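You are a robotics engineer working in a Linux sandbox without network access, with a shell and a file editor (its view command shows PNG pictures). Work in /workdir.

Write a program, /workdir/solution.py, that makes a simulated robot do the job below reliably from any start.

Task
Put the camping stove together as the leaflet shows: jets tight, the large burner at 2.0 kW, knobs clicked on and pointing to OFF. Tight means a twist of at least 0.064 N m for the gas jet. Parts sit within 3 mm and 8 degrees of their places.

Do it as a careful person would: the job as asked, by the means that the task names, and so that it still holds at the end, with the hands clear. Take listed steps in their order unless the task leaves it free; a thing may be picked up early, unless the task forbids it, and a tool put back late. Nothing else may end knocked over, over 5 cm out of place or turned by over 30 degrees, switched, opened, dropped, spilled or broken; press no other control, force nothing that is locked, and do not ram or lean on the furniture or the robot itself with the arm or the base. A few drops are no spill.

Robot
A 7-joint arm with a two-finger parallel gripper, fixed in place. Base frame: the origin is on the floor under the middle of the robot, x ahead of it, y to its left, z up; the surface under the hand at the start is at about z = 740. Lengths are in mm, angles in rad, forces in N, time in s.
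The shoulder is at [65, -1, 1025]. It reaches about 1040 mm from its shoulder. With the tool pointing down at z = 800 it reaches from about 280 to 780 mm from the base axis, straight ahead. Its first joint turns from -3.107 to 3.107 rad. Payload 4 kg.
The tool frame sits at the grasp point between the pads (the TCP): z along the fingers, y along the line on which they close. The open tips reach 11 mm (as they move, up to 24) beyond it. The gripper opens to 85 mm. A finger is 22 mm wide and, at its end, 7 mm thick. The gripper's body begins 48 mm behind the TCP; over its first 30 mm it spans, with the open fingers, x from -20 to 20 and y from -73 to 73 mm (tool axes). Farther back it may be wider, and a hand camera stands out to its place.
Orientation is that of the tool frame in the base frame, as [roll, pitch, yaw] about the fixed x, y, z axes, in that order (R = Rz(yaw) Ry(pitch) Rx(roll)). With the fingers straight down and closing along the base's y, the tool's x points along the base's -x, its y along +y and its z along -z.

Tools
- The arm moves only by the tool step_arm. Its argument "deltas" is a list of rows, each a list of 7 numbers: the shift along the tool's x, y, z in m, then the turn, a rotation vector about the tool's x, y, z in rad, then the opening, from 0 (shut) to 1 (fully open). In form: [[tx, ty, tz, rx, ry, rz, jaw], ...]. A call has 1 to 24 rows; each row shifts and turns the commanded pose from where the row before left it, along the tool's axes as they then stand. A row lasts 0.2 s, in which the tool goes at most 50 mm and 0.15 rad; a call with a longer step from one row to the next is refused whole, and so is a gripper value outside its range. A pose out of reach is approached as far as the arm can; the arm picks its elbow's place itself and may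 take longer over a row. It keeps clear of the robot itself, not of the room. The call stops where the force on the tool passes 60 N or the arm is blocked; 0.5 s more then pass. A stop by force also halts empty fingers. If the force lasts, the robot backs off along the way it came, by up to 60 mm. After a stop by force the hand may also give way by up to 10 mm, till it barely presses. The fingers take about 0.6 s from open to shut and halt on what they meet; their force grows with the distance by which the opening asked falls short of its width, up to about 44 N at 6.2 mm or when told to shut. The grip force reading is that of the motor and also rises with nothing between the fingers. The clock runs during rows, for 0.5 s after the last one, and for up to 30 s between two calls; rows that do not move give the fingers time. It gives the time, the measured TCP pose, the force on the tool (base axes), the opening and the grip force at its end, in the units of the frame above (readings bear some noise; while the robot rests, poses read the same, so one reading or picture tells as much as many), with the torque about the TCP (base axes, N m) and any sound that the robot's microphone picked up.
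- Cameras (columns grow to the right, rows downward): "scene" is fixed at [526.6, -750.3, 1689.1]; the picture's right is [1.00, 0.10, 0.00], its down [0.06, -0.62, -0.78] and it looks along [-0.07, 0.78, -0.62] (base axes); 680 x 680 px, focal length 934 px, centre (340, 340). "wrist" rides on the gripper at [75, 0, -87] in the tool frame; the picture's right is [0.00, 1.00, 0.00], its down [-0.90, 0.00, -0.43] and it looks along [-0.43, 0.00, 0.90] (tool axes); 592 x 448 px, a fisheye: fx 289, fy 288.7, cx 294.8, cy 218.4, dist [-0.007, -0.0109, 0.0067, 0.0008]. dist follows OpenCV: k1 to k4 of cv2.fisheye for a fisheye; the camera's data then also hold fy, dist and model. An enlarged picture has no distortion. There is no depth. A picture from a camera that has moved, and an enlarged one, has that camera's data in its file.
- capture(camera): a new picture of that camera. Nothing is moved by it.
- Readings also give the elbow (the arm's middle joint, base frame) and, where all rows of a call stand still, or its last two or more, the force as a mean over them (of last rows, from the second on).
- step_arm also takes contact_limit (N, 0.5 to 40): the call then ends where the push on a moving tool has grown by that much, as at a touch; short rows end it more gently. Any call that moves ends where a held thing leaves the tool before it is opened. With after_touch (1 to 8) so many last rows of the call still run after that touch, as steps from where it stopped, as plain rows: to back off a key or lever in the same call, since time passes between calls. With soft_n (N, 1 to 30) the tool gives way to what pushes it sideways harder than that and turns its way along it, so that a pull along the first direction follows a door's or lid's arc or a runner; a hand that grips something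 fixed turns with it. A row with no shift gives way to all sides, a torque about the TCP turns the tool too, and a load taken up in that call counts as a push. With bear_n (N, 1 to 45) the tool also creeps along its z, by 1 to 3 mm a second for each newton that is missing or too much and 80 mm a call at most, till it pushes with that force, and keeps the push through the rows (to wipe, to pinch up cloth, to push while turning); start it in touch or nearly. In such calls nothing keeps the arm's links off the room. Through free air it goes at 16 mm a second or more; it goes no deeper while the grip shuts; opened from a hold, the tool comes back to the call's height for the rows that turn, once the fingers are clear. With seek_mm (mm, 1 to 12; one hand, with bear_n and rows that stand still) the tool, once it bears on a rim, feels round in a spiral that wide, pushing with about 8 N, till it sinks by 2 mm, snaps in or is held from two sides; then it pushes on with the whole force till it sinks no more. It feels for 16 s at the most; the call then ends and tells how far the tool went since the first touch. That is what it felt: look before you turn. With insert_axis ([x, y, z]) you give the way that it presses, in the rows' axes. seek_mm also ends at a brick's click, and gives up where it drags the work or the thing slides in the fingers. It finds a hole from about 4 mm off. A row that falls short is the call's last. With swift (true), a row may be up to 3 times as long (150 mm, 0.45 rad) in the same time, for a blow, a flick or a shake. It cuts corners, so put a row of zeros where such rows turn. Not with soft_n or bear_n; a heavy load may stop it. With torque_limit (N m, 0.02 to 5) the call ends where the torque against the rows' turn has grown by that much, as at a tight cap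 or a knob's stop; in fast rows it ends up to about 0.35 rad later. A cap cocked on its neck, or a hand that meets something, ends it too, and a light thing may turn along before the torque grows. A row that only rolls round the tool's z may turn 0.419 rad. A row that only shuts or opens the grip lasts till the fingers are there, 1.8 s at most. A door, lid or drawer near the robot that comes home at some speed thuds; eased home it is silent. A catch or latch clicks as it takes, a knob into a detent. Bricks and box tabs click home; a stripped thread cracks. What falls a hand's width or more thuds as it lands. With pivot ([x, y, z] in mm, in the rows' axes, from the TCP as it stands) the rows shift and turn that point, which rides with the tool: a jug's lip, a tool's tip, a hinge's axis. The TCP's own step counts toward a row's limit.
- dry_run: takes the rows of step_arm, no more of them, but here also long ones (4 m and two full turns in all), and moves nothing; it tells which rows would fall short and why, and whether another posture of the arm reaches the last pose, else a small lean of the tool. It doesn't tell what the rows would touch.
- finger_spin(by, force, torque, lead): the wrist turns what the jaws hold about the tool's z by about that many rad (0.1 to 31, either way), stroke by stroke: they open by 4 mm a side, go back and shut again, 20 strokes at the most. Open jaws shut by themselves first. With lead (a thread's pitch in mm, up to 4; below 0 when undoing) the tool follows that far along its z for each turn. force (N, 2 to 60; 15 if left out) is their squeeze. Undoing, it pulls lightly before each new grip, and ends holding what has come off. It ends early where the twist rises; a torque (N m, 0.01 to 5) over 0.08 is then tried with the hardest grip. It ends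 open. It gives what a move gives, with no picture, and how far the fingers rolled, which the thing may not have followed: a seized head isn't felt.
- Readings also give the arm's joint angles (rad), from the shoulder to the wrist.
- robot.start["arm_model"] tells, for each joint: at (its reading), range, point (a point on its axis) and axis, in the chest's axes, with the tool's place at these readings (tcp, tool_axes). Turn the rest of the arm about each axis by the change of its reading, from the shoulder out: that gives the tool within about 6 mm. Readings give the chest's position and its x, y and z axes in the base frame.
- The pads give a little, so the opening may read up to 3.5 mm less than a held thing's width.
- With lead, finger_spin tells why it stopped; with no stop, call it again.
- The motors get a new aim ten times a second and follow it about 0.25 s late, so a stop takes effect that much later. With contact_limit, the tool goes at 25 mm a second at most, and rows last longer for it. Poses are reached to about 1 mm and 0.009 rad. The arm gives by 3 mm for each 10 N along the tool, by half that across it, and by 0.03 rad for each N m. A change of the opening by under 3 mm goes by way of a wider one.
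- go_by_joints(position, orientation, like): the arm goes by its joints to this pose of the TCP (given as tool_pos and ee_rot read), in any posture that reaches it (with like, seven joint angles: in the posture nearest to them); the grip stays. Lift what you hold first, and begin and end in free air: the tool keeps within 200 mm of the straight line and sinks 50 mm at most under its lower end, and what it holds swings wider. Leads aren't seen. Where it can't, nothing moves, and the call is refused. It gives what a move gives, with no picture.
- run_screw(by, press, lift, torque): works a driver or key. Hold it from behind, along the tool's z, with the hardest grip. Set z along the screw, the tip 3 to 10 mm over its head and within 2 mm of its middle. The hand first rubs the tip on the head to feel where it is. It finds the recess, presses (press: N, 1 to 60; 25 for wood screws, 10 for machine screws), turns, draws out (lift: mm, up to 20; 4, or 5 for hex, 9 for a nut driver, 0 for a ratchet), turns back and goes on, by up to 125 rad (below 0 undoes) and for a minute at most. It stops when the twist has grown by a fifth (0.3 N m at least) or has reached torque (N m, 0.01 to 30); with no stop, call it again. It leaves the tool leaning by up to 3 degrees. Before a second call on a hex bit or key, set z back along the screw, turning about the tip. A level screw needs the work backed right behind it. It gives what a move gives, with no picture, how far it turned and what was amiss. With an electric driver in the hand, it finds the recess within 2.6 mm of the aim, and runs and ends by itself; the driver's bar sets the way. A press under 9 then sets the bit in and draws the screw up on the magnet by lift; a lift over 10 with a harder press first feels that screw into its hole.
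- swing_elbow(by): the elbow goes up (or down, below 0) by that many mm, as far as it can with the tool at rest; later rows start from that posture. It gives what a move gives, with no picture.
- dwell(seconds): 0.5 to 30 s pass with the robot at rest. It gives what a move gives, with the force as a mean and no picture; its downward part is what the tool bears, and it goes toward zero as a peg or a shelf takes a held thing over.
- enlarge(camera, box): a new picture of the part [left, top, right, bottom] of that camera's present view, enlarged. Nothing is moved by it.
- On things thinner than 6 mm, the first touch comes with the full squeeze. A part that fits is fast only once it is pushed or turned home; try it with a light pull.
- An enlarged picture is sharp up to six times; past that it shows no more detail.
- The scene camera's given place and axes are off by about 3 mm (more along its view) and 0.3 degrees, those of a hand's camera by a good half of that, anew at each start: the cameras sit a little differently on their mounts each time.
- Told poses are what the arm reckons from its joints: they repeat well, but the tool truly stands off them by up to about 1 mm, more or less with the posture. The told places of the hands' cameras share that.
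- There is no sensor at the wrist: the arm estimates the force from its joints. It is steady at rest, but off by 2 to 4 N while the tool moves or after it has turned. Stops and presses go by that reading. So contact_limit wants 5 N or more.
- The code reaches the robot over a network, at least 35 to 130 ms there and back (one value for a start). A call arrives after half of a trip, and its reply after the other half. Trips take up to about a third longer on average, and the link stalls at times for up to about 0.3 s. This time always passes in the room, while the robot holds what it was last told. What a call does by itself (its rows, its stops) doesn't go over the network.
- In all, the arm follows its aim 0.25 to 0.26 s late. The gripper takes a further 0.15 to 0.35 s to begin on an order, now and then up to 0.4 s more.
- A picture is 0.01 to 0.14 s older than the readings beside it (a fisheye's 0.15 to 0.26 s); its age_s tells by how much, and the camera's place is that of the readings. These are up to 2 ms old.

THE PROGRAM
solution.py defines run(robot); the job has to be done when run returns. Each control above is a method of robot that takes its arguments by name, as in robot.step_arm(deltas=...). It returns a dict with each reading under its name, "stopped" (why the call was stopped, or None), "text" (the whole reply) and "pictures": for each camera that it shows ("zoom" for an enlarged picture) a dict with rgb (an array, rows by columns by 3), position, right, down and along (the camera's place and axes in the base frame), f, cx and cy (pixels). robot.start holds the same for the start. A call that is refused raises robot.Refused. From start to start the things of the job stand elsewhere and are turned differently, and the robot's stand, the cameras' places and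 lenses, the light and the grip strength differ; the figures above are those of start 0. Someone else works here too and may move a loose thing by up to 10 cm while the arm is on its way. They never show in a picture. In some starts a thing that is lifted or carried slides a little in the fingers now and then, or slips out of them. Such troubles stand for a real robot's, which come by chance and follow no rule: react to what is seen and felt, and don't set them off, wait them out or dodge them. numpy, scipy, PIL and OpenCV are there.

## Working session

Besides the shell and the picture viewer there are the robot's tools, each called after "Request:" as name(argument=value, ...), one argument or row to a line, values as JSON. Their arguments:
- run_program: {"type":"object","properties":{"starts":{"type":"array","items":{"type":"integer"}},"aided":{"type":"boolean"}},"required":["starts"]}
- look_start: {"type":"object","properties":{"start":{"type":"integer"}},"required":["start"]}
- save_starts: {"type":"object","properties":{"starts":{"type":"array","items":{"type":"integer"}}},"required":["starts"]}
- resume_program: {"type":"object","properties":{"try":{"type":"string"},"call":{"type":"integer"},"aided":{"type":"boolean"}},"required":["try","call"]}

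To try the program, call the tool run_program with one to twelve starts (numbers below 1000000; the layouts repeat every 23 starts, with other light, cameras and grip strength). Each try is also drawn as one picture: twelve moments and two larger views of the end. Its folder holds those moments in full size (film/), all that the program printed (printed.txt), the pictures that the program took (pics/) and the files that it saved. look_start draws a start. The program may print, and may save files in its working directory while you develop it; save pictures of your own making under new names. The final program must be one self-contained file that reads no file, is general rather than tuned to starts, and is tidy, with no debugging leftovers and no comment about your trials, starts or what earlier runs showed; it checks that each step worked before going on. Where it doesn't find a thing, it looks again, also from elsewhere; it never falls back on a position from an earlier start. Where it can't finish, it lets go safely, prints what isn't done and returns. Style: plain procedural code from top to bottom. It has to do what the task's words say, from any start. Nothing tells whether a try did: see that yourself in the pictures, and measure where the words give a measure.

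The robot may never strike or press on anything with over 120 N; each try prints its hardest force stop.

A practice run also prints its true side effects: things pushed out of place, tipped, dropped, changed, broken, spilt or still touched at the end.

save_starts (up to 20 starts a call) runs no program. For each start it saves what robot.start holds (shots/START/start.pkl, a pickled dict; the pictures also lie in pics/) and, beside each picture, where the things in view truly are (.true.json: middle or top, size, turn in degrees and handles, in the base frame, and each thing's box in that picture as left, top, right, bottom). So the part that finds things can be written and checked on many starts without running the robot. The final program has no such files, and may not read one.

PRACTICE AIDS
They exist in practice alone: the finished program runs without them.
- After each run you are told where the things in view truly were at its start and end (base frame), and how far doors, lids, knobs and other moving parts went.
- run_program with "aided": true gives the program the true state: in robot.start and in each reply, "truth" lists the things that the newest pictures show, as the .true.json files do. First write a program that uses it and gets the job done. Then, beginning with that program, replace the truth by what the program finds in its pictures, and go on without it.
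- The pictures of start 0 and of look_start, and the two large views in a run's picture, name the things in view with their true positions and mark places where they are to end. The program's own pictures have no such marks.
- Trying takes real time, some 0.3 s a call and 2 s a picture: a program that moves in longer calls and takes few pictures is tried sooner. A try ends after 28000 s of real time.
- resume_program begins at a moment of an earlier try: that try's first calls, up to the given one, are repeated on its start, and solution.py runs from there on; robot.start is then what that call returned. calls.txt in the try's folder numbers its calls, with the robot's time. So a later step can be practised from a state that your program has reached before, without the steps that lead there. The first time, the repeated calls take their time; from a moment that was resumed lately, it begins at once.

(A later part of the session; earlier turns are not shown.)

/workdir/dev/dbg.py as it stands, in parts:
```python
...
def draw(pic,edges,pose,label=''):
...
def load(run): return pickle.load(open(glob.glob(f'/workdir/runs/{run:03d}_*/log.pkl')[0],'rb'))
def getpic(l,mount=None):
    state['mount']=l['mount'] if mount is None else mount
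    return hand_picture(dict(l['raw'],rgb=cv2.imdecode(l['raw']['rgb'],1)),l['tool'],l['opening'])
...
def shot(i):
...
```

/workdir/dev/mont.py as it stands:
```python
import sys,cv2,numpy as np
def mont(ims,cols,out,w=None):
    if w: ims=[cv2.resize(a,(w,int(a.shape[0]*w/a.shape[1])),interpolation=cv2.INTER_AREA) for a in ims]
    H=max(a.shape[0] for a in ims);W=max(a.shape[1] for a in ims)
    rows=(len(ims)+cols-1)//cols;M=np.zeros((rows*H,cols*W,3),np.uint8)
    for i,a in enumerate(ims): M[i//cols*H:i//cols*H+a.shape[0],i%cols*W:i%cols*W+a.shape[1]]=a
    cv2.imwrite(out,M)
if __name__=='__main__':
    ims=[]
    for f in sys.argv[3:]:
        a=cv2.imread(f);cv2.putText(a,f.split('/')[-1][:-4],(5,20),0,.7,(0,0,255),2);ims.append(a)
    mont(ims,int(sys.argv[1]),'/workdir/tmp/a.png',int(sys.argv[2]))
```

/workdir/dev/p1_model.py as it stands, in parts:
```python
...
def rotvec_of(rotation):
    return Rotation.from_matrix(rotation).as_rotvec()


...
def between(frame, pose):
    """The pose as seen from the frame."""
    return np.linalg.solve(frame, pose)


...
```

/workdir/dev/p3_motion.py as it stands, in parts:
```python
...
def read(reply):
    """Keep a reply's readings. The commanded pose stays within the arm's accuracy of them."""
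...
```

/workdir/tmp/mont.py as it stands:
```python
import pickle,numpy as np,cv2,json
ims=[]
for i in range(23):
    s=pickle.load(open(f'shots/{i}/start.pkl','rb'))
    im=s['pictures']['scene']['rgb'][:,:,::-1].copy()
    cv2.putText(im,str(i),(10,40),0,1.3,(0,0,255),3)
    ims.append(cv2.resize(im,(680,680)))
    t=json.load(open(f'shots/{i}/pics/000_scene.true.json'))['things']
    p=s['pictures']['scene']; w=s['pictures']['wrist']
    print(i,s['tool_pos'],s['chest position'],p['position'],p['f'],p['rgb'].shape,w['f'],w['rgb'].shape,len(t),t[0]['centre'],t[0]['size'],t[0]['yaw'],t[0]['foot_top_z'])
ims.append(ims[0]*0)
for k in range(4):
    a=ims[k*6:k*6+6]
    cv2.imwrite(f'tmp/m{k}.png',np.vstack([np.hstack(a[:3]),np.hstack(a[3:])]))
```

Request:
run_program(
  starts=[11,1,4,5,6,8,9,10,13,14,16,17],
  aided=true,
)

```text
start 11: the program ran to its end; ended at 576 s after 256 calls; force stops 0; side effects: cs support0 is still touched; picture: runs/012_start11/film.png
truly, at the start (base frame, mm): stove body middle [485.0, 556.0, 786.0], turned -45.0 degrees; drip tray middle [220.0, 665.0, 749.0], turned 22.0 degrees; mixing tube middle [368.0, 421.0, 753.0], turned -56.0 degrees; large burner crown middle [721.0, 200.0, 748.0], turned 88.0 degrees; large burner cap middle [70.0, 707.0, 748.0], turned 59.0 degrees; pan support middle [338.0, 810.0, 775.0], turned -116.0 degrees; drip tray middle [598.0, 256.0, 749.0], turned -130.0 degrees; mixing tube middle [653.0, 408.0, 753.0], turned 159.0 degrees; small burner crown middle [117.0, 839.0, 748.0], turned 78.0 degrees; small burner cap middle [641.0, 114.0, 748.0], turned -70.0 degrees; pan support middle [817.0, 415.0, 775.0], turned -110.0 degrees; gas jet middle [319.0, 436.0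, 747.0], turned 139.0 degrees; control knob middle [250.0, 503.0, 750.0], turned 162.0 degrees; gas jet middle [296.0, 462.0, 747.0], turned -92.0 degrees; control knob middle [451.0, 301.0, 750.0], turned 54.0 degrees
truly, at the end (base frame, mm): stove body middle [485.0, 555.0, 786.0], turned -45.0 degrees; drip tray middle [432.0, 627.0, 803.0], turned -45.0 degrees; mixing tube middle [432.0, 625.0, 816.0], turned -44.0 degrees; large burner crown middle [428.0, 576.0, 820.0], turned -132.0 degrees; large burner cap middle [428.0, 575.0, 810.0], turned 5.0 degrees; pan support middle [381.0, 434.0, 947.0], turned -177.0 degrees; drip tray middle [558.0, 503.0, 803.0], turned -45.0 degrees; mixing tube middle [557.0, 504.0, 813.0], turned -126.0 degrees; small burner crown middle [558.0, 504.0, 828.0], turned 23.0 degrees; small burner cap middle [557.0, 503.0, 838.0], turned -54.0 degrees; pan support middle [817.0, 415.0, 775.0], turned -110.0 degrees; control knob middle [250.0, 503.0, 750.0], turned 162.0 degrees; gas jet middle [433.0, 628.0, 807.0], turned -144.0 degrees; control knob middle [451.0, 301.0, 750.0], turned 54.0 degrees

start 1: the program ran to its end; ended at 751 s after 357 calls; force stops 0; side effects: none; picture: runs/012_start1/film.png
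truly, at the start (base frame, mm): stove body middle [450.0, 450.0, 786.0], turned -45.0 degrees; drip tray middle [154.0, 537.0, 749.0], turned 10.0 degrees; mixing tube middle [217.0, 438.0, 753.0], turned -82.0 degrees; large burner crown middle [683.0, 112.0, 748.0], turned -74.0 degrees; large burner cap middle [-4.0, 636.0, 748.0], turned 46.0 degrees; pan support middle [249.0, 718.0, 775.0], turned -20.0 degrees; drip tray middle [538.0, 135.0, 749.0], turned -121.0 degrees; mixing tube middle [329.0, 231.0, 753.0], turned -117.0 degrees; small burner crown middle [72.0, 609.0, 748.0], turned -30.0 degrees; small burner cap middle [587.0, 32.0, 748.0], turned 133.0 degrees; pan support middle [789.0, 369.0, 775.0], turned -91.0 degrees; gas jet middle [337.0, 359.0, 747.0], turned -120.0 degrees; control knob middle [267.0, 336.0, 750.0], turned 74.0 degrees; gas jet middle [339.0, 310.0, 747.0], turned 25.0 degrees; control knob middle [423.0, 205.0, 750.0], turned -96.0 degrees
truly, at the end (base frame, mm): stove body middle [449.0, 450.0, 786.0], turned -45.0 degrees; drip tray middle [398.0, 522.0, 803.0], turned -45.0 degrees; large burner crown middle [397.0, 522.0, 828.0], turned -29.0 degrees; large burner cap middle [397.0, 522.0, 838.0], turned 1.0 degrees; pan support middle [398.0, 522.0, 829.0], turned -45.0 degrees; drip tray middle [522.0, 397.0, 803.0], turned -45.0 degrees; small burner crown middle [522.0, 397.0, 828.0], turned -76.0 degrees; small burner cap middle [522.0, 397.0, 838.0], turned 135.0 degrees; pan support middle [522.0, 397.0, 829.0], turned -135.0 degrees; control knob middle [327.0, 452.0, 806.0], turned -45.0 degrees; control knob middle [452.0, 327.0, 806.0], turned -45.0 degrees

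start 4: the program ran to its end; ended at 720 s after 337 calls; force stops 0; side effects: none; picture: runs/012_start4/film.png
truly, at the start (base frame, mm): stove body middle [379.0, 520.0, 786.0], turned -45.0 degrees; drip tray middle [103.0, 626.0, 749.0], turned 5.0 degrees; mixing tube middle [9.0, 553.0, 753.0], turned 136.0 degrees; large burner crown middle [627.0, 72.0, 748.0], turned -76.0 degrees; large burner cap middle [-87.0, 707.0, 748.0], turned -25.0 degrees; pan support middle [204.0, 792.0, 775.0], turned -159.0 degrees; drip tray middle [501.0, 201.0, 749.0], turned -134.0 degrees; mixing tube middle [469.0, 113.0, 753.0], turned -113.0 degrees; small burner crown middle [25.0, 712.0, 748.0], turned -133.0 degrees; small burner cap middle [660.0, 184.0, 748.0], turned -51.0 degrees; pan support middle [613.0, 360.0, 775.0], turned 44.0 degrees; gas jet middle [215.0, 418.0, 747.0], turned 6.0 degrees; control knob middle [155.0, 444.0, 750.0], turned -71.0 degrees; gas jet middle [444.0, 266.0, 747.0], turned 169.0 degrees; control knob middle [264.0, 336.0, 750.0], turned -106.0 degrees
truly, at the end (base frame, mm): stove body middle [379.0, 520.0, 786.0], turned -45.0 degrees; drip tray middle [327.0, 593.0, 803.0], turned -45.0 degrees; large burner crown middle [326.0, 593.0, 828.0], turned -21.0 degrees; large burner cap middle [326.0, 593.0, 838.0], turned 0.0 degrees; pan support middle [326.0, 592.0, 829.0], turned -135.0 degrees; drip tray middle [451.0, 468.0, 803.0], turned -45.0 degrees; small burner crown middle [452.0, 470.0, 828.0], turned -156.0 degrees; small burner cap middle [452.0, 469.0, 838.0], turned -6.0 degrees; pan support middle [451.0, 469.0, 829.0], turned 135.0 degrees; control knob middle [257.0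, 523.0, 806.0], turned -47.0 degrees; control knob middle [381.0, 398.0, 806.0], turned -45.0 degrees

start 5: the program ran to its end; ended at 768 s after 363 calls; force stops 0; side effects: none; picture: runs/012_start5/film.png
truly, at the start (base frame, mm): stove body middle [485.0, 485.0, 786.0], turned -45.0 degrees; drip tray middle [207.0, 609.0, 749.0], turned 13.0 degrees; mixing tube middle [292.0, 403.0, 753.0], turned -146.0 degrees; large burner crown middle [767.0, 93.0, 748.0], turned 30.0 degrees; large burner cap middle [140.0, 806.0, 748.0], turned 33.0 degrees; pan support middle [362.0, 783.0, 775.0], turned -5.0 degrees; drip tray middle [607.0, 174.0, 749.0], turned -119.0 degrees; mixing tube middle [365.0, 312.0, 753.0], turned -145.0 degrees; small burner crown middle [76.0, 740.0, 748.0], turned -177.0 degrees; small burner cap middle [454.0, 172.0, 748.0], turned 150.0 degrees; pan support middle [739.0, 289.0, 775.0], turned -147.0 degrees; gas jet middle [347.0, 405.0, 747.0], turned 86.0 degrees; control knob middle [156.0, 496.0, 750.0], turned -147.0 degrees; gas jet middle [425.0, 344.0, 747.0], turned -75.0 degrees; control knob middle [485.0, 262.0, 750.0], turned -62.0 degrees
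truly, at the end (base frame, mm): stove body middle [485.0, 485.0, 786.0], turned -45.0 degrees; drip tray middle [433.0, 557.0, 803.0], turned -45.0 degrees; large burner crown middle [433.0, 557.0, 828.0], turned 75.0 degrees; large burner cap middle [433.0, 557.0, 838.0], turned -2.0 degrees; pan support middle [557.0, 433.0, 829.0], turned -45.0 degrees; drip tray middle [557.0, 433.0, 803.0], turned -45.0 degrees; mixing tube middle [557.0, 432.0, 813.0], turned -130.0 degrees; small burner crown middle [557.0, 432.0, 828.0], turned 148.0 degrees; small burner cap middle [557.0, 432.0, 838.0], turned -155.0 degrees; pan support middle [433.0, 557.0, 829.0], turned -45.0 degrees; control knob middle [363.0, 487.0, 806.0], turned -45.0 degrees; control knob middle [487.0, 362.0, 806.0], turned -45.0 degrees

start 6: the program ran to its end; ended at 686 s after 318 calls; force stops 0; side effects: none; picture: runs/012_start6/film.png
truly, at the start (base frame, mm): stove body middle [430.0, 493.0, 786.0], turned -45.0 degrees; drip tray middle [140.0, 590.0, 749.0], turned 4.0 degrees; mixing tube middle [390.0, 274.0, 753.0], turned 146.0 degrees; large burner crown middle [554.0, 204.0, 748.0], turned 119.0 degrees; large burner cap middle [35.0, 671.0, 748.0], turned -25.0 degrees; pan support middle [228.0, 791.0, 775.0], turned -73.0 degrees; drip tray middle [736.0, 188.0, 749.0], turned -39.0 degrees; mixing tube middle [212.0, 400.0, 753.0], turned -85.0 degrees; small burner crown middle [-72.0, 686.0, 748.0], turned 139.0 degrees; small burner cap middle [602.0, 297.0, 748.0], turned 172.0 degrees; pan support middle [765.0, 399.0, 775.0], turned 120.0 degrees; gas jet middle [203.0, 453.0, 747.0], turned 0.0 degrees; control knob middle [58.0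, 518.0, 750.0], turned 49.0 degrees; gas jet middle [258.0, 339.0, 747.0], turned 170.0 degrees; control knob middle [326.0, 367.0, 750.0], turned -94.0 degrees
truly, at the end (base frame, mm): stove body middle [430.0, 493.0, 786.0], turned -45.0 degrees; drip tray middle [378.0, 565.0, 803.0], turned -45.0 degrees; large burner crown middle [378.0, 565.0, 828.0], turned 164.0 degrees; large burner cap middle [378.0, 565.0, 838.0], turned -51.0 degrees; pan support middle [378.0, 565.0, 829.0], turned -44.0 degrees; drip tray middle [502.0, 440.0, 803.0], turned -45.0 degrees; small burner crown middle [503.0, 441.0, 828.0], turned 84.0 degrees; small burner cap middle [503.0, 442.0, 838.0], turned -173.0 degrees; pan support middle [502.0, 441.0, 829.0], turned 135.0 degrees; control knob middle [308.0, 495.0, 806.0], turned -45.0 degrees; control knob middle [433.0, 371.0, 806.0], turned -45.0 degrees

start 8: the program ran to its end; ended at 244 s after 96 calls; force stops 0; side effects: none; picture: runs/012_start8/film.png
truly, at the start (base frame, mm): stove body middle [344.0, 471.0, 786.0], turned -44.0 degrees; drip tray middle [93.0, 648.0, 749.0], turned 37.0 degrees; mixing tube middle [59.0, 489.0, 753.0], turned -104.0 degrees; large burner crown middle [591.0, 175.0, 748.0], turned 105.0 degrees; large burner cap middle [-48.0, 771.0, 748.0], turned 75.0 degrees; pan support middle [179.0, 789.0, 775.0], turned -35.0 degrees; drip tray middle [464.0, 204.0, 749.0], turned -133.0 degrees; mixing tube middle [208.0, 361.0, 753.0], turned 92.0 degrees; small burner crown middle [-26.0, 677.0, 748.0], turned 49.0 degrees; small burner cap middle [489.0, 48.0, 748.0], turned 125.0 degrees; pan support middle [620.0, 360.0, 775.0], turned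 133.0 degrees; gas jet middle [246.0, 318.0, 747.0], turned 147.0 degrees; control knob middle [110.0, 439.0, 750.0], turned 73.0 degrees; gas jet middle [225.0, 285.0, 747.0], turned 146.0 degrees; control knob middle [314.0, 266.0, 750.0], turned 24.0 degrees
truly, at the end (base frame, mm): stove body middle [344.0, 471.0, 786.0], turned -44.0 degrees; drip tray middle [93.0, 648.0, 749.0], turned 37.0 degrees; mixing tube middle [59.0, 489.0, 753.0], turned -104.0 degrees; large burner crown middle [591.0, 175.0, 748.0], turned 105.0 degrees; large burner cap middle [-48.0, 771.0, 748.0], turned 75.0 degrees; pan support middle [179.0, 789.0, 775.0], turned -35.0 degrees; drip tray middle [464.0, 204.0, 749.0], turned -133.0 degrees; mixing tube middle [208.0, 361.0, 753.0], turned 92.0 degrees; small burner crown middle [-26.0, 677.0, 748.0], turned 49.0 degrees; small burner cap middle [489.0, 48.0, 748.0], turned 125.0 degrees; pan support middle [620.0, 360.0, 775.0], turned 133.0 degrees; gas jet middle [290.0, 543.0, 807.0], turned 159.0 degrees; control knob middle [110.0, 439.0, 750.0], turned 73.0 degrees; gas jet middle [402.0, 350.0, 801.0], turned -156.0 degrees; control knob middle [314.0, 266.0, 750.0], turned 24.0 degrees

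start 9: the program ran to its end; ended at 697 s after 344 calls; force stops 0; side effects: none; picture: runs/012_start9/film.png
truly, at the start (base frame, mm): stove body middle [407.0, 484.0, 786.0], turned -46.0 degrees; drip tray middle [157.0, 639.0, 749.0], turned 49.0 degrees; mixing tube middle [268.0, 383.0, 753.0], turned -76.0 degrees; large burner crown middle [648.0, 96.0, 748.0], turned -112.0 degrees; large burner cap middle [337.0, 755.0, 748.0], turned 172.0 degrees; pan support middle [191.0, 848.0, 775.0], turned 10.0 degrees; drip tray middle [498.0, 176.0, 749.0], turned -135.0 degrees; mixing tube middle [519.0, 61.0, 753.0], turned -44.0 degrees; small burner crown middle [127.0, 496.0, 748.0], turned 111.0 degrees; small burner cap middle [709.0, 173.0, 748.0], turned -14.0 degrees; pan support middle [646.0, 297.0, 775.0], turned 42.0 degrees; gas jet middle [201.0, 484.0, 747.0], turned -83.0 degrees; control knob middle [44.0, 579.0, 750.0], turned 12.0 degrees; gas jet middle [248.0, 337.0, 747.0], turned -177.0 degrees; control knob middle [409.0, 240.0, 750.0], turned -42.0 degrees
truly, at the end (base frame, mm): stove body middle [406.0, 484.0, 786.0], turned -46.0 degrees; drip tray middle [355.0, 557.0, 803.0], turned -46.0 degrees; large burner crown middle [356.0, 557.0, 828.0], turned -58.0 degrees; large burner cap middle [356.0, 557.0, 838.0], turned 156.0 degrees; pan support middle [356.0, 557.0, 829.0], turned 44.0 degrees; drip tray middle [478.0, 431.0, 803.0], turned -46.0 degrees; small burner crown middle [477.0, 430.0, 828.0], turned 75.0 degrees; small burner cap middle [477.0, 430.0, 838.0], turned 20.0 degrees; pan support middle [478.0, 431.0, 829.0], turned 134.0 degrees; control knob middle [44.0, 579.0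, 750.0], turned 12.0 degrees; control knob middle [284.0, 488.0, 806.0], turned -46.0 degrees

start 10: the program ran to its end; ended at 724 s after 341 calls; force stops 0; side effects: none; picture: runs/012_start10/film.png
truly, at the start (base frame, mm): stove body middle [450.0, 450.0, 786.0], turned -45.0 degrees; drip tray middle [215.0, 681.0, 749.0], turned 23.0 degrees; mixing tube middle [343.0, 317.0, 753.0], turned -167.0 degrees; large burner crown middle [698.0, 45.0, 748.0], turned -36.0 degrees; large burner cap middle [82.0, 790.0, 748.0], turned 94.0 degrees; pan support middle [357.0, 779.0, 775.0], turned -30.0 degrees; drip tray middle [585.0, 108.0, 749.0], turned -31.0 degrees; mixing tube middle [416.0, 183.0, 753.0], turned 67.0 degrees; small burner crown middle [70.0, 636.0, 748.0], turned 25.0 degrees; small burner cap middle [760.0, 147.0, 748.0], turned -28.0 degrees; pan support middle [684.0, 242.0, 775.0], turned -48.0 degrees; gas jet middle [314.0, 350.0, 747.0], turned -5.0 degrees; control knob middle [223.0, 386.0, 750.0], turned -176.0 degrees; gas jet middle [346.0, 251.0, 747.0], turned -14.0 degrees; control knob middle [451.0, 231.0, 750.0], turned 66.0 degrees
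truly, at the end (base frame, mm): stove body middle [449.0, 450.0, 786.0], turned -45.0 degrees; drip tray middle [397.0, 523.0, 803.0], turned -45.0 degrees; large burner crown middle [397.0, 523.0, 828.0], turned 19.0 degrees; large burner cap middle [396.0, 522.0, 838.0], turned 119.0 degrees; pan support middle [397.0, 521.0, 829.0], turned -45.0 degrees; drip tray middle [522.0, 398.0, 803.0], turned -45.0 degrees; small burner crown middle [521.0, 398.0, 828.0], turned -39.0 degrees; small burner cap middle [521.0, 398.0, 838.0], turned 116.0 degrees; pan support middle [522.0, 397.0, 829.0], turned -45.0 degrees; control knob middle [452.0, 328.0, 806.0], turned -45.0 degrees; control knob middle [327.0, 452.0, 806.0], turned -45.0 degrees

start 13: the program ran to its end; ended at 692 s after 329 calls; force stops 0; side effects: none; picture: runs/012_start13/film.png
truly, at the start (base frame, mm): stove body middle [379.0, 450.0, 786.0], turned -45.0 degrees; drip tray middle [69.0, 533.0, 749.0], turned -18.0 degrees; mixing tube middle [298.0, 270.0, 753.0], turned 34.0 degrees; large burner crown middle [595.0, -22.0, 748.0], turned 129.0 degrees; large burner cap middle [114.0, 763.0, 748.0], turned 105.0 degrees; pan support middle [192.0, 638.0, 775.0], turned -43.0 degrees; drip tray middle [547.0, 223.0, 749.0], turned -114.0 degrees; mixing tube middle [266.0, 331.0, 753.0], turned 84.0 degrees; small burner crown middle [34.0, 691.0, 748.0], turned -174.0 degrees; small burner cap middle [625.0, 115.0, 748.0], turned 142.0 degrees; pan support middle [705.0, 306.0, 775.0], turned -115.0 degrees; gas jet middle [160.0, 434.0, 747.0], turned -39.0 degrees; control knob middle [211.0, 365.0, 750.0], turned 45.0 degrees; gas jet middle [235.0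, 293.0, 747.0], turned 50.0 degrees; control knob middle [368.0, 182.0, 750.0], turned 51.0 degrees
truly, at the end (base frame, mm): stove body middle [379.0, 450.0, 786.0], turned -45.0 degrees; drip tray middle [327.0, 522.0, 803.0], turned -45.0 degrees; large burner crown middle [327.0, 522.0, 828.0], turned -166.0 degrees; large burner cap middle [328.0, 521.0, 838.0], turned 30.0 degrees; pan support middle [327.0, 522.0, 829.0], turned -45.0 degrees; drip tray middle [451.0, 397.0, 803.0], turned -45.0 degrees; small burner crown middle [450.0, 397.0, 828.0], turned 150.0 degrees; small burner cap middle [451.0, 397.0, 838.0], turned 177.0 degrees; pan support middle [451.0, 397.0, 829.0], turned -45.0 degrees; control knob middle [381.0, 327.0, 806.0], turned -45.0 degrees; control knob middle [257.0, 452.0, 806.0], turned -45.0 degrees

start 14: the program ran to its end; ended at 457 s after 193 calls; force stops 0; side effects: cs tube1 is still touched; picture: runs/012_start14/film.png
truly, at the start (base frame, mm): stove body middle [445.0, 443.0, 786.0], turned -46.0 degrees; drip tray middle [145.0, 605.0, 749.0], turned 42.0 degrees; mixing tube middle [265.0, 371.0, 753.0], turned 16.0 degrees; large burner crown middle [739.0, 198.0, 748.0], turned 70.0 degrees; large burner cap middle [153.0, 759.0, 748.0], turned -145.0 degrees; pan support middle [290.0, 708.0, 775.0], turned -138.0 degrees; drip tray middle [612.0, 237.0, 749.0], turned -125.0 degrees; mixing tube middle [390.0, 266.0, 753.0], turned -34.0 degrees; small burner crown middle [110.0, 846.0, 748.0], turned 139.0 degrees; small burner cap middle [668.0, 112.0, 748.0], turned 89.0 degrees; pan support middle [811.0, 355.0, 775.0], turned -10.0 degrees; gas jet middle [276.0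, 323.0, 747.0], turned 158.0 degrees; control knob middle [214.0, 526.0, 750.0], turned 35.0 degrees; gas jet middle [335.0, 348.0, 747.0], turned 106.0 degrees; control knob middle [556.0, 139.0, 750.0], turned -104.0 degrees
truly, at the end (base frame, mm): stove body middle [445.0, 443.0, 786.0], turned -46.0 degrees; drip tray middle [393.0, 516.0, 803.0], turned -46.0 degrees; mixing tube middle [393.0, 516.0, 813.0], turned 35.0 degrees; large burner crown middle [739.0, 198.0, 748.0], turned 70.0 degrees; large burner cap middle [153.0, 759.0, 748.0], turned -145.0 degrees; pan support middle [290.0, 708.0, 775.0], turned -138.0 degrees; drip tray middle [516.0, 390.0, 803.0], turned -45.0 degrees; mixing tube middle [330.0, 318.0, 983.0], turned -20.0 degrees; small burner crown middle [110.0, 846.0, 748.0], turned 139.0 degrees; small burner cap middle [668.0, 112.0, 748.0], turned 89.0 degrees; pan support middle [811.0, 355.0, 775.0], turned -10.0 degrees; gas jet middle [393.0, 515.0, 807.0], turned 146.0 degrees; control knob middle [214.0, 526.0, 750.0], turned 35.0 degrees; gas jet middle [516.0, 389.0, 807.0], turned 109.0 degrees; control knob middle [556.0, 139.0, 750.0], turned -104.0 degrees

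start 16: the program crashed; ended at 8 s after 6 calls; force stops 0; side effects: none; picture: runs/012_start16/film.png
truly, at the start (base frame, mm): stove body middle [425.0, 490.0, 786.0], turned -46.0 degrees; drip tray middle [164.0, 635.0, 749.0], turned -29.0 degrees; mixing tube middle [108.0, 538.0, 753.0], turned -57.0 degrees; large burner crown middle [609.0, 53.0, 748.0], turned -75.0 degrees; large burner cap middle [6.0, 761.0, 748.0], turned -18.0 degrees; pan support middle [278.0, 763.0, 775.0], turned -70.0 degrees; drip tray middle [560.0, 230.0, 749.0], turned -130.0 degrees; mixing tube middle [216.0, 442.0, 753.0], turned 48.0 degrees; small burner crown middle [-82.0, 690.0, 748.0], turned -139.0 degrees; small burner cap middle [738.0, 143.0, 748.0], turned 148.0 degrees; pan support middle [727.0, 294.0, 775.0], turned 46.0 degrees; gas jet middle [156.0, 423.0, 747.0], turned 80.0 degrees; control knob middle [303.0, 364.0, 750.0], turned 163.0 degrees; gas jet middle [402.0, 289.0, 747.0], turned -157.0 degrees; control knob middle [411.0, 188.0, 750.0], turned 125.0 degrees
truly, at the end (base frame, mm): stove body middle [425.0, 490.0, 786.0], turned -46.0 degrees; drip tray middle [164.0, 635.0, 749.0], turned -29.0 degrees; mixing tube middle [108.0, 538.0, 753.0], turned -57.0 degrees; large burner crown middle [609.0, 53.0, 748.0], turned -75.0 degrees; large burner cap middle [6.0, 761.0, 748.0], turned -18.0 degrees; pan support middle [278.0, 763.0, 775.0], turned -70.0 degrees; drip tray middle [560.0, 230.0, 749.0], turned -130.0 degrees; mixing tube middle [216.0, 442.0, 753.0], turned 48.0 degrees; small burner crown middle [-82.0, 690.0, 748.0], turned -139.0 degrees; small burner cap middle [738.0, 143.0, 748.0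], turned 148.0 degrees; pan support middle [727.0, 294.0, 775.0], turned 46.0 degrees; gas jet middle [156.0, 423.0, 747.0], turned 80.0 degrees; control knob middle [303.0, 364.0, 750.0], turned 163.0 degrees; gas jet middle [402.0, 289.0, 747.0], turned -157.0 degrees; control knob middle [411.0, 188.0, 750.0], turned 125.0 degrees
                                                                                                                                                                                                                                                                                                                                                                                                                                                                                                                                                                                                                                                                                                                                                                                                                                                                                                                                                                                                                                                                                                                                                                                                                                                                                                                                                                                                                                                                                                                                                                                                             
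Traceback (most recent call last):
  File "solution.py", line 1182, in run
    try: _run(robot)
         ~~~~^^^^^^^
  File "solution.py", line 1150, in run
    travel(viewpoint(apply(state['stove'], (0, -100, 0)), 300))
    ~~~~~~^^^^^^^^^^^^^^^^^^^^^^^^^^^^^^^^^^^^^^^^^^^^^^^^^^^^^
  File "solution.py", line 517, in travel
    sweep([start, up, inner + (outer - inner) * [0.1, 0.8, 0.5, 0.7, 0.3], over, end], goal, 38)
    ~~~~~^^^^^^^^^^^^^^^^^^^^^^^^^^^^^^^^^^^^^^^^^^^^^^^^^^^^^^^^^^^^^^^^^^^^^^^^^^^^^^^^^^^^^^^
  File "solution.py", line 507, in sweep
    go(way[1:])
    ~~^^^^^^^^^
  File "solution.py", line 467, in go
    raise Trouble('the arm fell short of its aim')
<run_path>.Trouble: the arm fell short of its aim

start 17: the program ran to its end; ended at 757 s after 359 calls; force stops 0; side effects: none; picture: runs/012_start17/film.png
truly, at the start (base frame, mm): stove body middle [485.0, 485.0, 786.0], turned -45.0 degrees; drip tray middle [166.0, 607.0, 749.0], turned 2.0 degrees; mixing tube middle [290.0, 438.0, 753.0], turned -135.0 degrees; large burner crown middle [753.0, 189.0, 748.0], turned -64.0 degrees; large burner cap middle [128.0, 765.0, 748.0], turned 178.0 degrees; pan support middle [347.0, 770.0, 775.0], turned -32.0 degrees; drip tray middle [624.0, 218.0, 749.0], turned -124.0 degrees; mixing tube middle [624.0, 53.0, 753.0], turned 34.0 degrees; small burner crown middle [63.0, 714.0, 748.0], turned 5.0 degrees; small burner cap middle [543.0, 106.0, 748.0], turned -115.0 degrees; pan support middle [835.0, 316.0, 775.0], turned -77.0 degrees; gas jet middle [307.0, 381.0, 747.0], turned -60.0 degrees; control knob middle [218.0, 485.0, 750.0], turned 21.0 degrees; gas jet middle [435.0, 286.0, 747.0], turned 19.0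 degrees; control knob middle [461.0, 198.0, 750.0], turned 5.0 degrees
truly, at the end (base frame, mm): stove body middle [485.0, 485.0, 786.0], turned -45.0 degrees; drip tray middle [433.0, 558.0, 803.0], turned -44.0 degrees; large burner crown middle [434.0, 557.0, 828.0], turned -29.0 degrees; large burner cap middle [434.0, 557.0, 838.0], turned 103.0 degrees; pan support middle [433.0, 557.0, 829.0], turned -44.0 degrees; drip tray middle [557.0, 433.0, 803.0], turned -45.0 degrees; small burner crown middle [557.0, 433.0, 828.0], turned -46.0 degrees; small burner cap middle [558.0, 433.0, 838.0], turned -80.0 degrees; pan support middle [557.0, 433.0, 829.0], turned -135.0 degrees; control knob middle [363.0, 487.0, 806.0], turned -45.0 degrees; control knob middle [487.0, 363.0, 806.0], turned -45.0 degrees
```

```bash
cd /workdir && python3 dev/sum.py 12 | cut -c1-210
```

```text
012_start10 seated 14 worst 1.5 tight 2 snap 2 real time 1392
     knob -1: PLAN lean 0.00 rolls 0.4 -1.7 True
012_start14 seated 5 worst 1.7 tight 2 snap 0 real time 858
     jet 1: fit measure_part [19] d [ 0.4 -0.5 -0.1] q 0.51
     tube -1: fit measure_grip [41] d [-0.2 -0.5  0.3] q 0.43
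     tube 1: fit measure_grip [48] d [ 0.  -0.3  0.1] q 0.16
     tube 1: height 16.3 error [-0.07 -1.25]
     tube 1: height 15.8 error [-0.   0.1]
     tube 1: height 16.0 error [ 0.18 -0.49]
     tube 1: height 15.5 error [0.11 0.22]
     tube 1: height 15.6 error [ 0.46 -0.22]
     tube 1: height 15.2 error [ 0.79 -0.07]
     tube 1: TROUBLE the tube does not go on
     tube 1: STOP the tube does not go on
012_start6 seated 14 worst 1.5 tight 2 snap 2 real time 1266
     tube -1: fit measure_grip [41] d [-0.2  0.2 -0. ] q 0.40
     support -1: fit measure_part [82] d [1.3 1.4 1. ] q 0.54
012_start13 seated 14 worst 1.4 tight 2 snap 2 real time 1303
     tube 1: fit measure_grip [48] d [-0.3 -0.3  0.2] q 0.23
     tube 1: height 15.8 error [-1.36 -0.38]
     tube 1: height 1.7 error [-0.07  0.18]
012_start9 seated 13 worst 1.5 tight 2 snap 1 real time 1327
     large cap -1: fit measure_grip [70] d [ 0.3  0.4 -0.3] q 0.39
     support 1: t 596.1 [585.4, 331.7, 887.2] F [-0.1, 0.6, -0.7] o 0.0 ['stopped in row 11: the held thing left the tool; the commanded pose is now the measured one']
     support 1: TROUBLE the arm was stopped in row 11: the held thing left the tool; the commanded pose is now the measured one
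     support 1: LOST [('pan support', [356.0, 557.0, 829.0], 0), ('pan support', [598.0, 312.0, 775.0], 0)]
     knob 1: t 667.6 [188.8, 111.3, 878.6] F [0.2, -0.9, 0.7] o 40.3 ['out of reach, approached as far as the arm can: row 5 (row 5: joint 4 at its end (1 is at the shoulder); short by 9.0 mm and 0.0 rad)']
     knob 1: t 668.3 [189.0, 111.4, 878.7] F [0.0, -0.9, -0.7] o 40.3 ['out of reach, approached as far as the arm can: row 1 (row 1: joint 4 at its end (1 is at the shoulder); short by 7.0 mm and 0.0 rad)']
     knob 1: t 669.1 [189.0, 111.4, 878.7] F [0.3, -1.1, -1.0] o 40.3 ['out of reach, approached as far as the arm can: row 1 (row 1: joint 4 at its end (1 is at the shoulder); short by 7.0 mm and 0.0 rad)']
     knob 1: TROUBLE the arm fell short of its aim
     knob 1: t 670.7 [189.3, 111.7, 879.9] F [-3.7, -1.0, 1.0] o 40.3 ['out of reach, approached as far as the arm can: row 4 (row 4: joint 4 at its end (1 is at the shoulder); short by 8.0 mm and 0.0 rad)']
     knob 1: t 671.5 [189.5, 111.6, 878.6] F [-2.4, -0.5, 1.1] o 40.3 ['out of reach, approached as far as the arm can: row 1 (row 1: joint 4 at its end (1 is at the shoulder); short by 7.0 mm and 0.0 rad)']
     knob 1: t 672.3 [189.7, 111.7, 878.7] F [-2.5, -0.3, 0.7] o 40.3 ['out of reach, approached as far as the arm can: row 1 (row 1: joint 4 at its end (1 is at the shoulder); short by 7.0 mm and 0.0 rad)']
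     knob 1: TROUBLE the arm fell short of its aim
     knob 1: t 674.1 [189.8, 111.6, 878.4] F [-0.4, 0.6, 0.1] o 40.3 ['out of reach, approached as far as the arm can: row 4 (row 4: joint 4 at its end (1 is at the shoulder); short by 7.0 mm and 0.0 rad)']
     knob 1: t 674.9 [190.0, 111.7, 878.5] F [-1.2, 0.8, -0.1] o 40.3 ['out of reach, approached as far as the arm can: row 1 (row 1: joint 4 at its end (1 is at the shoulder); short by 7.0 mm and 0.0 rad)']
012_start4 seated 14 worst 1.8 tight 2 snap 2 real time 1302
     small crown 1: t 492.9 [104.5, 663.0, 779.1] F [1.0, -2.1, -0.7] o 0.0 ['stopped in row 10: the held thing left the tool; the commanded pose is now the measured one']
     small crown 1: TROUBLE the arm was stopped in row 10: the held thing left the tool; the commanded pose is now the measured one
     small crown 1: LOST [('large burner crown', [326.0, 593.0, 828.0], 0), ('small burner crown', [119.0, 671.0, 748.0], 0)]
012_start11 seated 10 worst 1.6 tight 2 snap 0 real time 1046
     tray 1: fit measure_grip [34] d [ 0.1 -0.3 -1.1] q 0.57
     support -1: fit measure_grip [83] d [ 0.1 -0.8 -0.2] q 0.37
     support -1: fit measure_stove [84] d [-0.2  1.  -0.2] q 0.24
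     support -1: TROUBLE the stove is not where it was
     support -1: STOP the stove is not where it was
012_start1 seated 14 worst 1.5 tight 2 snap 2 real time 1373
     jet -1: fit measure_part [12] d [-0.   0.2 -0. ] q 0.50
     tube 1: fit measure_grip [48] d [ 0.3  0.6 -0.1] q 0.17
     tube 1: height 18.2 error [-0.02  0.21]
     tube 1: height 12.9 error [-0.34 -0.49]
     tube 1: height 1.7 error [-1.48 -0.49]
     small cap 1: fit measure_part [83] d [ 0.  -1.2  0.2] q 0.09
     small cap 1: TROUBLE the small cap is no longer where it was seen
012_start17 seated 14 worst 1.8 tight 2 snap 2 real time 1337
     tube -1: fit measure_grip [41] d [-0.1 -0.3 -0. ] q 0.43
     small crown 1: TROUBLE the fingers missed the small crown
012_start5 seated 14 worst 1.4 tight 2 snap 2 real time 1388
     jet 1: fit measure_part [18] d [ 3.5  0.9 -0.1] q 0.14
     jet 1: TROUBLE the jet is no longer where it was seen
     jet 1: fit measure_part [20] d [ 0.4 -2.   0. ] q 0.24
     tube -1: fit measure_grip [47] d [ 0.1  0.5 -0.2] q 0.26
     tube -1: height 15.7 error [-0.26 -1.2 ]
     tube -1: height 3.2 error [-0.34 -0.02]
     large cap -1: fit measure_part [76] d [0.2 0.1 0.2] q 0.58
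     support -1: fit measure_part [94] d [-0.4 -2.1 -0.4] q 0.44
     support -1: TROUBLE the support is no longer where it was seen
012_start8 seated 1 worst 1.0 tight 1 snap 0 real time 412
     jet 1: TROUBLE the jet slipped out of the fingers
     jet 1: LOST [('gas jet', [290.0, 543.0, 807.0], 0), ('gas jet', [406.0, 410.0, 884.0], 2)]
     jet 1: t 188.3 [359.4, 353.2, 938.4] F [1.3, 0.4, -0.7] o 85.2 ['heard: thud']
     jet 1: fit measure_part [24] d [-0.8  1.  -0. ] q 0.18
     jet 1: fit measure_part [35] d [ 1.6  0.2 -0. ] q 0.24
     jet 1: TROUBLE no loose jet was found standing on the table
     jet 1: STOP no loose jet was found standing on the table
012_start16 seated 0 worst 0.0 tight 0 snap 0 <run_path>.Trouble: the arm fe
     : t 3.4 [386.5, 302.2, 985.4] F [-1.6, 0.6, -1.2] o 85.2 ['out of reach, approached as far as the arm can: row 11 (row 11: joint 1 at its end (1 is at the shoulder); short by 15.0 mm and 0.017 rad)']
     : t 4.1 [387.5, 302.0, 985.4] F [0.1, -0.8, -3.1] o 85.2 ['out of reach, approached as far as the arm can: row 1 (row 1: joint 1 at its end (1 is at the shoulder); short by 14.0 mm and 0.017 rad)']
     : t 4.9 [387.9, 302.9, 985.5] F [0.6, 1.0, -0.6] o 85.2 ['out of reach, approached as far as the arm can: row 1 (row 1: joint 1 at its end (1 is at the shoulder); short by 14.0 mm and 0.017 rad)']
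     : STOP the arm fell short of its aim
     : t 5.9 [386.4, 304.2, 986.7] F [2.0, -0.1, -1.1] o 85.2 ['out of reach, approached as far as the arm can: row 2 (row 2: joint 1 at its end (1 is at the shoulder); short by 4.0 mm and 0.035 rad)']
     : t 6.8 [383.6, 305.9, 987.8] F [0.3, 0.6, -2.4] o 85.2 ['out of reach, approached as far as the arm can: row 2 (row 2: joint 1 at its end (1 is at the shoulder); short by 5.0 mm and 0.105 rad)']
     : t 7.6 [383.7, 307.5, 988.8] F [-0.4, 0.0, -2.7] o 85.2 ['out of reach, approached as far as the arm can: row 1 (row 1: joint 1 at its end (1 is at the shoulder); short by 3.0 mm and 0.052 rad)']
     : Traceback (most recent call last):
     : File "<frozen runpy>", line 203, in _run_module_as_main
     : File "<frozen runpy>", line 88, in _run_code
     : got = runpy.run_path("solution.py")["run"](Robot())
     : File "solution.py", line 1182, in run
     : try: _run(robot)
```

```bash
cd /workdir && python3 - <<'EOF'
exec(open('/workdir/dev/dbg.py').read())
for i in range(23):
    s=shot(i)[0]
    if abs(s['joint angles'][2])>.3 or abs(s['joint angles'][4])>.3 or i<2: print(i,s['tool_pos'],s['ee_rot'],s['joint angles'])
ims=[]
def LL(r,s): return pickle.load(open(f'runs/{r:03d}_start{s}/log.pkl','rb'))
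for s,ns in ((14,(47,48,50)),(1,(47,48,50)),(11,(82,83,84)),(8,(19,20)),(5,(94,))):
    L=LL(12,s)
    for n in ns:
        p=getpic(L[n])
        if L[n]['fits']:
            f=L[n]['fits'][-1];ims.append(draw(p,f['edges'],f['T'],f"{s}:{n} q{f['q']:.2f}"));g=between(p['tool'],f['T']);print(s,n,g[:3,3],np.degrees(rotvec_of(f['T'][:3,:3]@f['guess'][:3,:3].T)@p['tool'][:3,:3]),L[n]['opening'])
        else: ims.append(cv2.resize(p['rgb'][150:400,170:420,::-1],(592,592)));print(L[n]['opening'])
mont(ims,4,'tmp/a.png',480)
EOF
echo "def LL(r,s): return pickle.load(open(f'/workdir/runs/{r:03d}_start{s}/log.pkl','rb'))" >> dev/dbg.py; grep -B4 "missed" runs/012_start17/printed.txt | cut -c1-150
```

```text
0 [150.5, 434.9, 1039.0] [3.14, 0.0, 3.14] [1.3, 0.339, -0.089, 1.471, 0.03, 1.333, 1.749]
1 [419.8, 179.7, 1083.9] [-3.14, -0.002, 3.141] [-0.068, 0.291, -0.719, 1.47, 0.192, 1.456, 2.489]
2 [445.7, 169.4, 1025.4] [3.141, 0.0, -3.14] [-0.087, 0.374, -0.705, 1.562, 0.248, 1.299, 2.492]
4 [475.9, 262.6, 1042.0] [-3.141, 0.0, -3.142] [0.361, 0.471, -0.332, 1.283, 0.152, 1.412, 2.457]
6 [538.5, 72.1, 1010.0] [-3.142, 0.0, 3.142] [-0.387, 0.62, -0.955, 1.377, 0.501, 1.398, 2.58]
9 [427.7, 169.1, 1059.1] [-3.141, 0.0, 3.14] [-0.014, 0.286, -0.592, 1.531, 0.161, 1.374, 2.55]
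10 [462.9, 219.6, 1045.9] [3.142, -0.002, 3.142] [0.171, 0.414, -0.501, 1.388, 0.197, 1.389, 2.47]
12 [420.8, 185.6, 1093.8] [3.142, 0.0, -3.141] [0.072, 0.265, -0.538, 1.435, 0.136, 1.477, 2.534]
13 [527.1, -131.6, 1017.3] [3.142, 0.0, 3.142] [0.185, 0.508, 0.761, 1.396, -0.349, 1.374, -2.562]
14 [494.7, 29.6, 1063.7] [3.138, 0.0, -3.141] [-0.599, 0.501, -1.086, 1.412, 0.438, 1.487, 2.672]
15 [417.0, 193.8, 1084.8] [3.141, 0.0, 3.14] [0.075, 0.274, -0.565, 1.459, 0.147, 1.452, 2.499]
16 [468.9, -20.2, 1058.3] [-3.142, 0.002, 3.14] [2.182, -0.744, 1.459, 1.566, 0.742, 1.648, 2.45]
18 [415.0, 197.5, 1021.5] [-3.142, 0.0, 3.141] [0.003, 0.335, -0.682, 1.616, 0.218, 1.269, 2.417]
20 [406.4, 214.2, 1094.5] [-3.14, -0.002, 3.141] [0.129, 0.276, -0.574, 1.426, 0.15, 1.485, 2.442]
22 [425.5, -13.6, 1075.9] [3.14, 0.002, -3.138] [2.061, -0.667, 1.361, 1.646, 0.651, 1.639, 2.443]
14 47 [-0.71  0.49 37.88] [ 0.23  0.11 -0.  ] 24.1
14 48 [-3.18  0.61 37.05] [ -0.13 -17.18  -0.  ] 23.1
14 50 [-5.83  0.61 37.88] [-0.04 -4.01  0.  ] 23.1
1 47 [ 0.47 -0.27 37.83] [-0.04 -0.02  0.  ] 23.5
1 48 [-2.7  -0.27 37.11] [ -0.04 -19.22  -0.  ] 23.1
1 50 [-9.28 -0.21 36.54] [ -0.   -13.21  -0.  ] 23.1
11 82 [-18.92   0.03  87.81] [ 0.56  0.4  -0.33] 5.9
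11 83 [-24.54  -0.06  87.3 ] [ 0.07 -4.82  0.09] 5.9
11 84 [-75.16  61.55  86.75] [ 0.02  0.   -0.04] 5.9
8 19 [-0.42 -0.34 28.23] [0.01 0.03 0.  ] 13.7
10.3
5 94 [-19.96   0.14 111.95] [ 0.41  0.01 -0.94] 16.8
== small crown 1
      fit measure_part [59] 62.93 714.46 739.95 yaw -0.0 tilt 0.0 d [ 0.1  0.5 -0.2] q 0.93
   PLAN lean 0.00 rolls 0.0 0.1 False
      fit measure_part [60] 63.29 714.44 739.50 yaw -0.0 tilt 0.0 d [ 0.4 -0.  -0.4] q 0.99
TROUBLE the fingers missed the small crown
```

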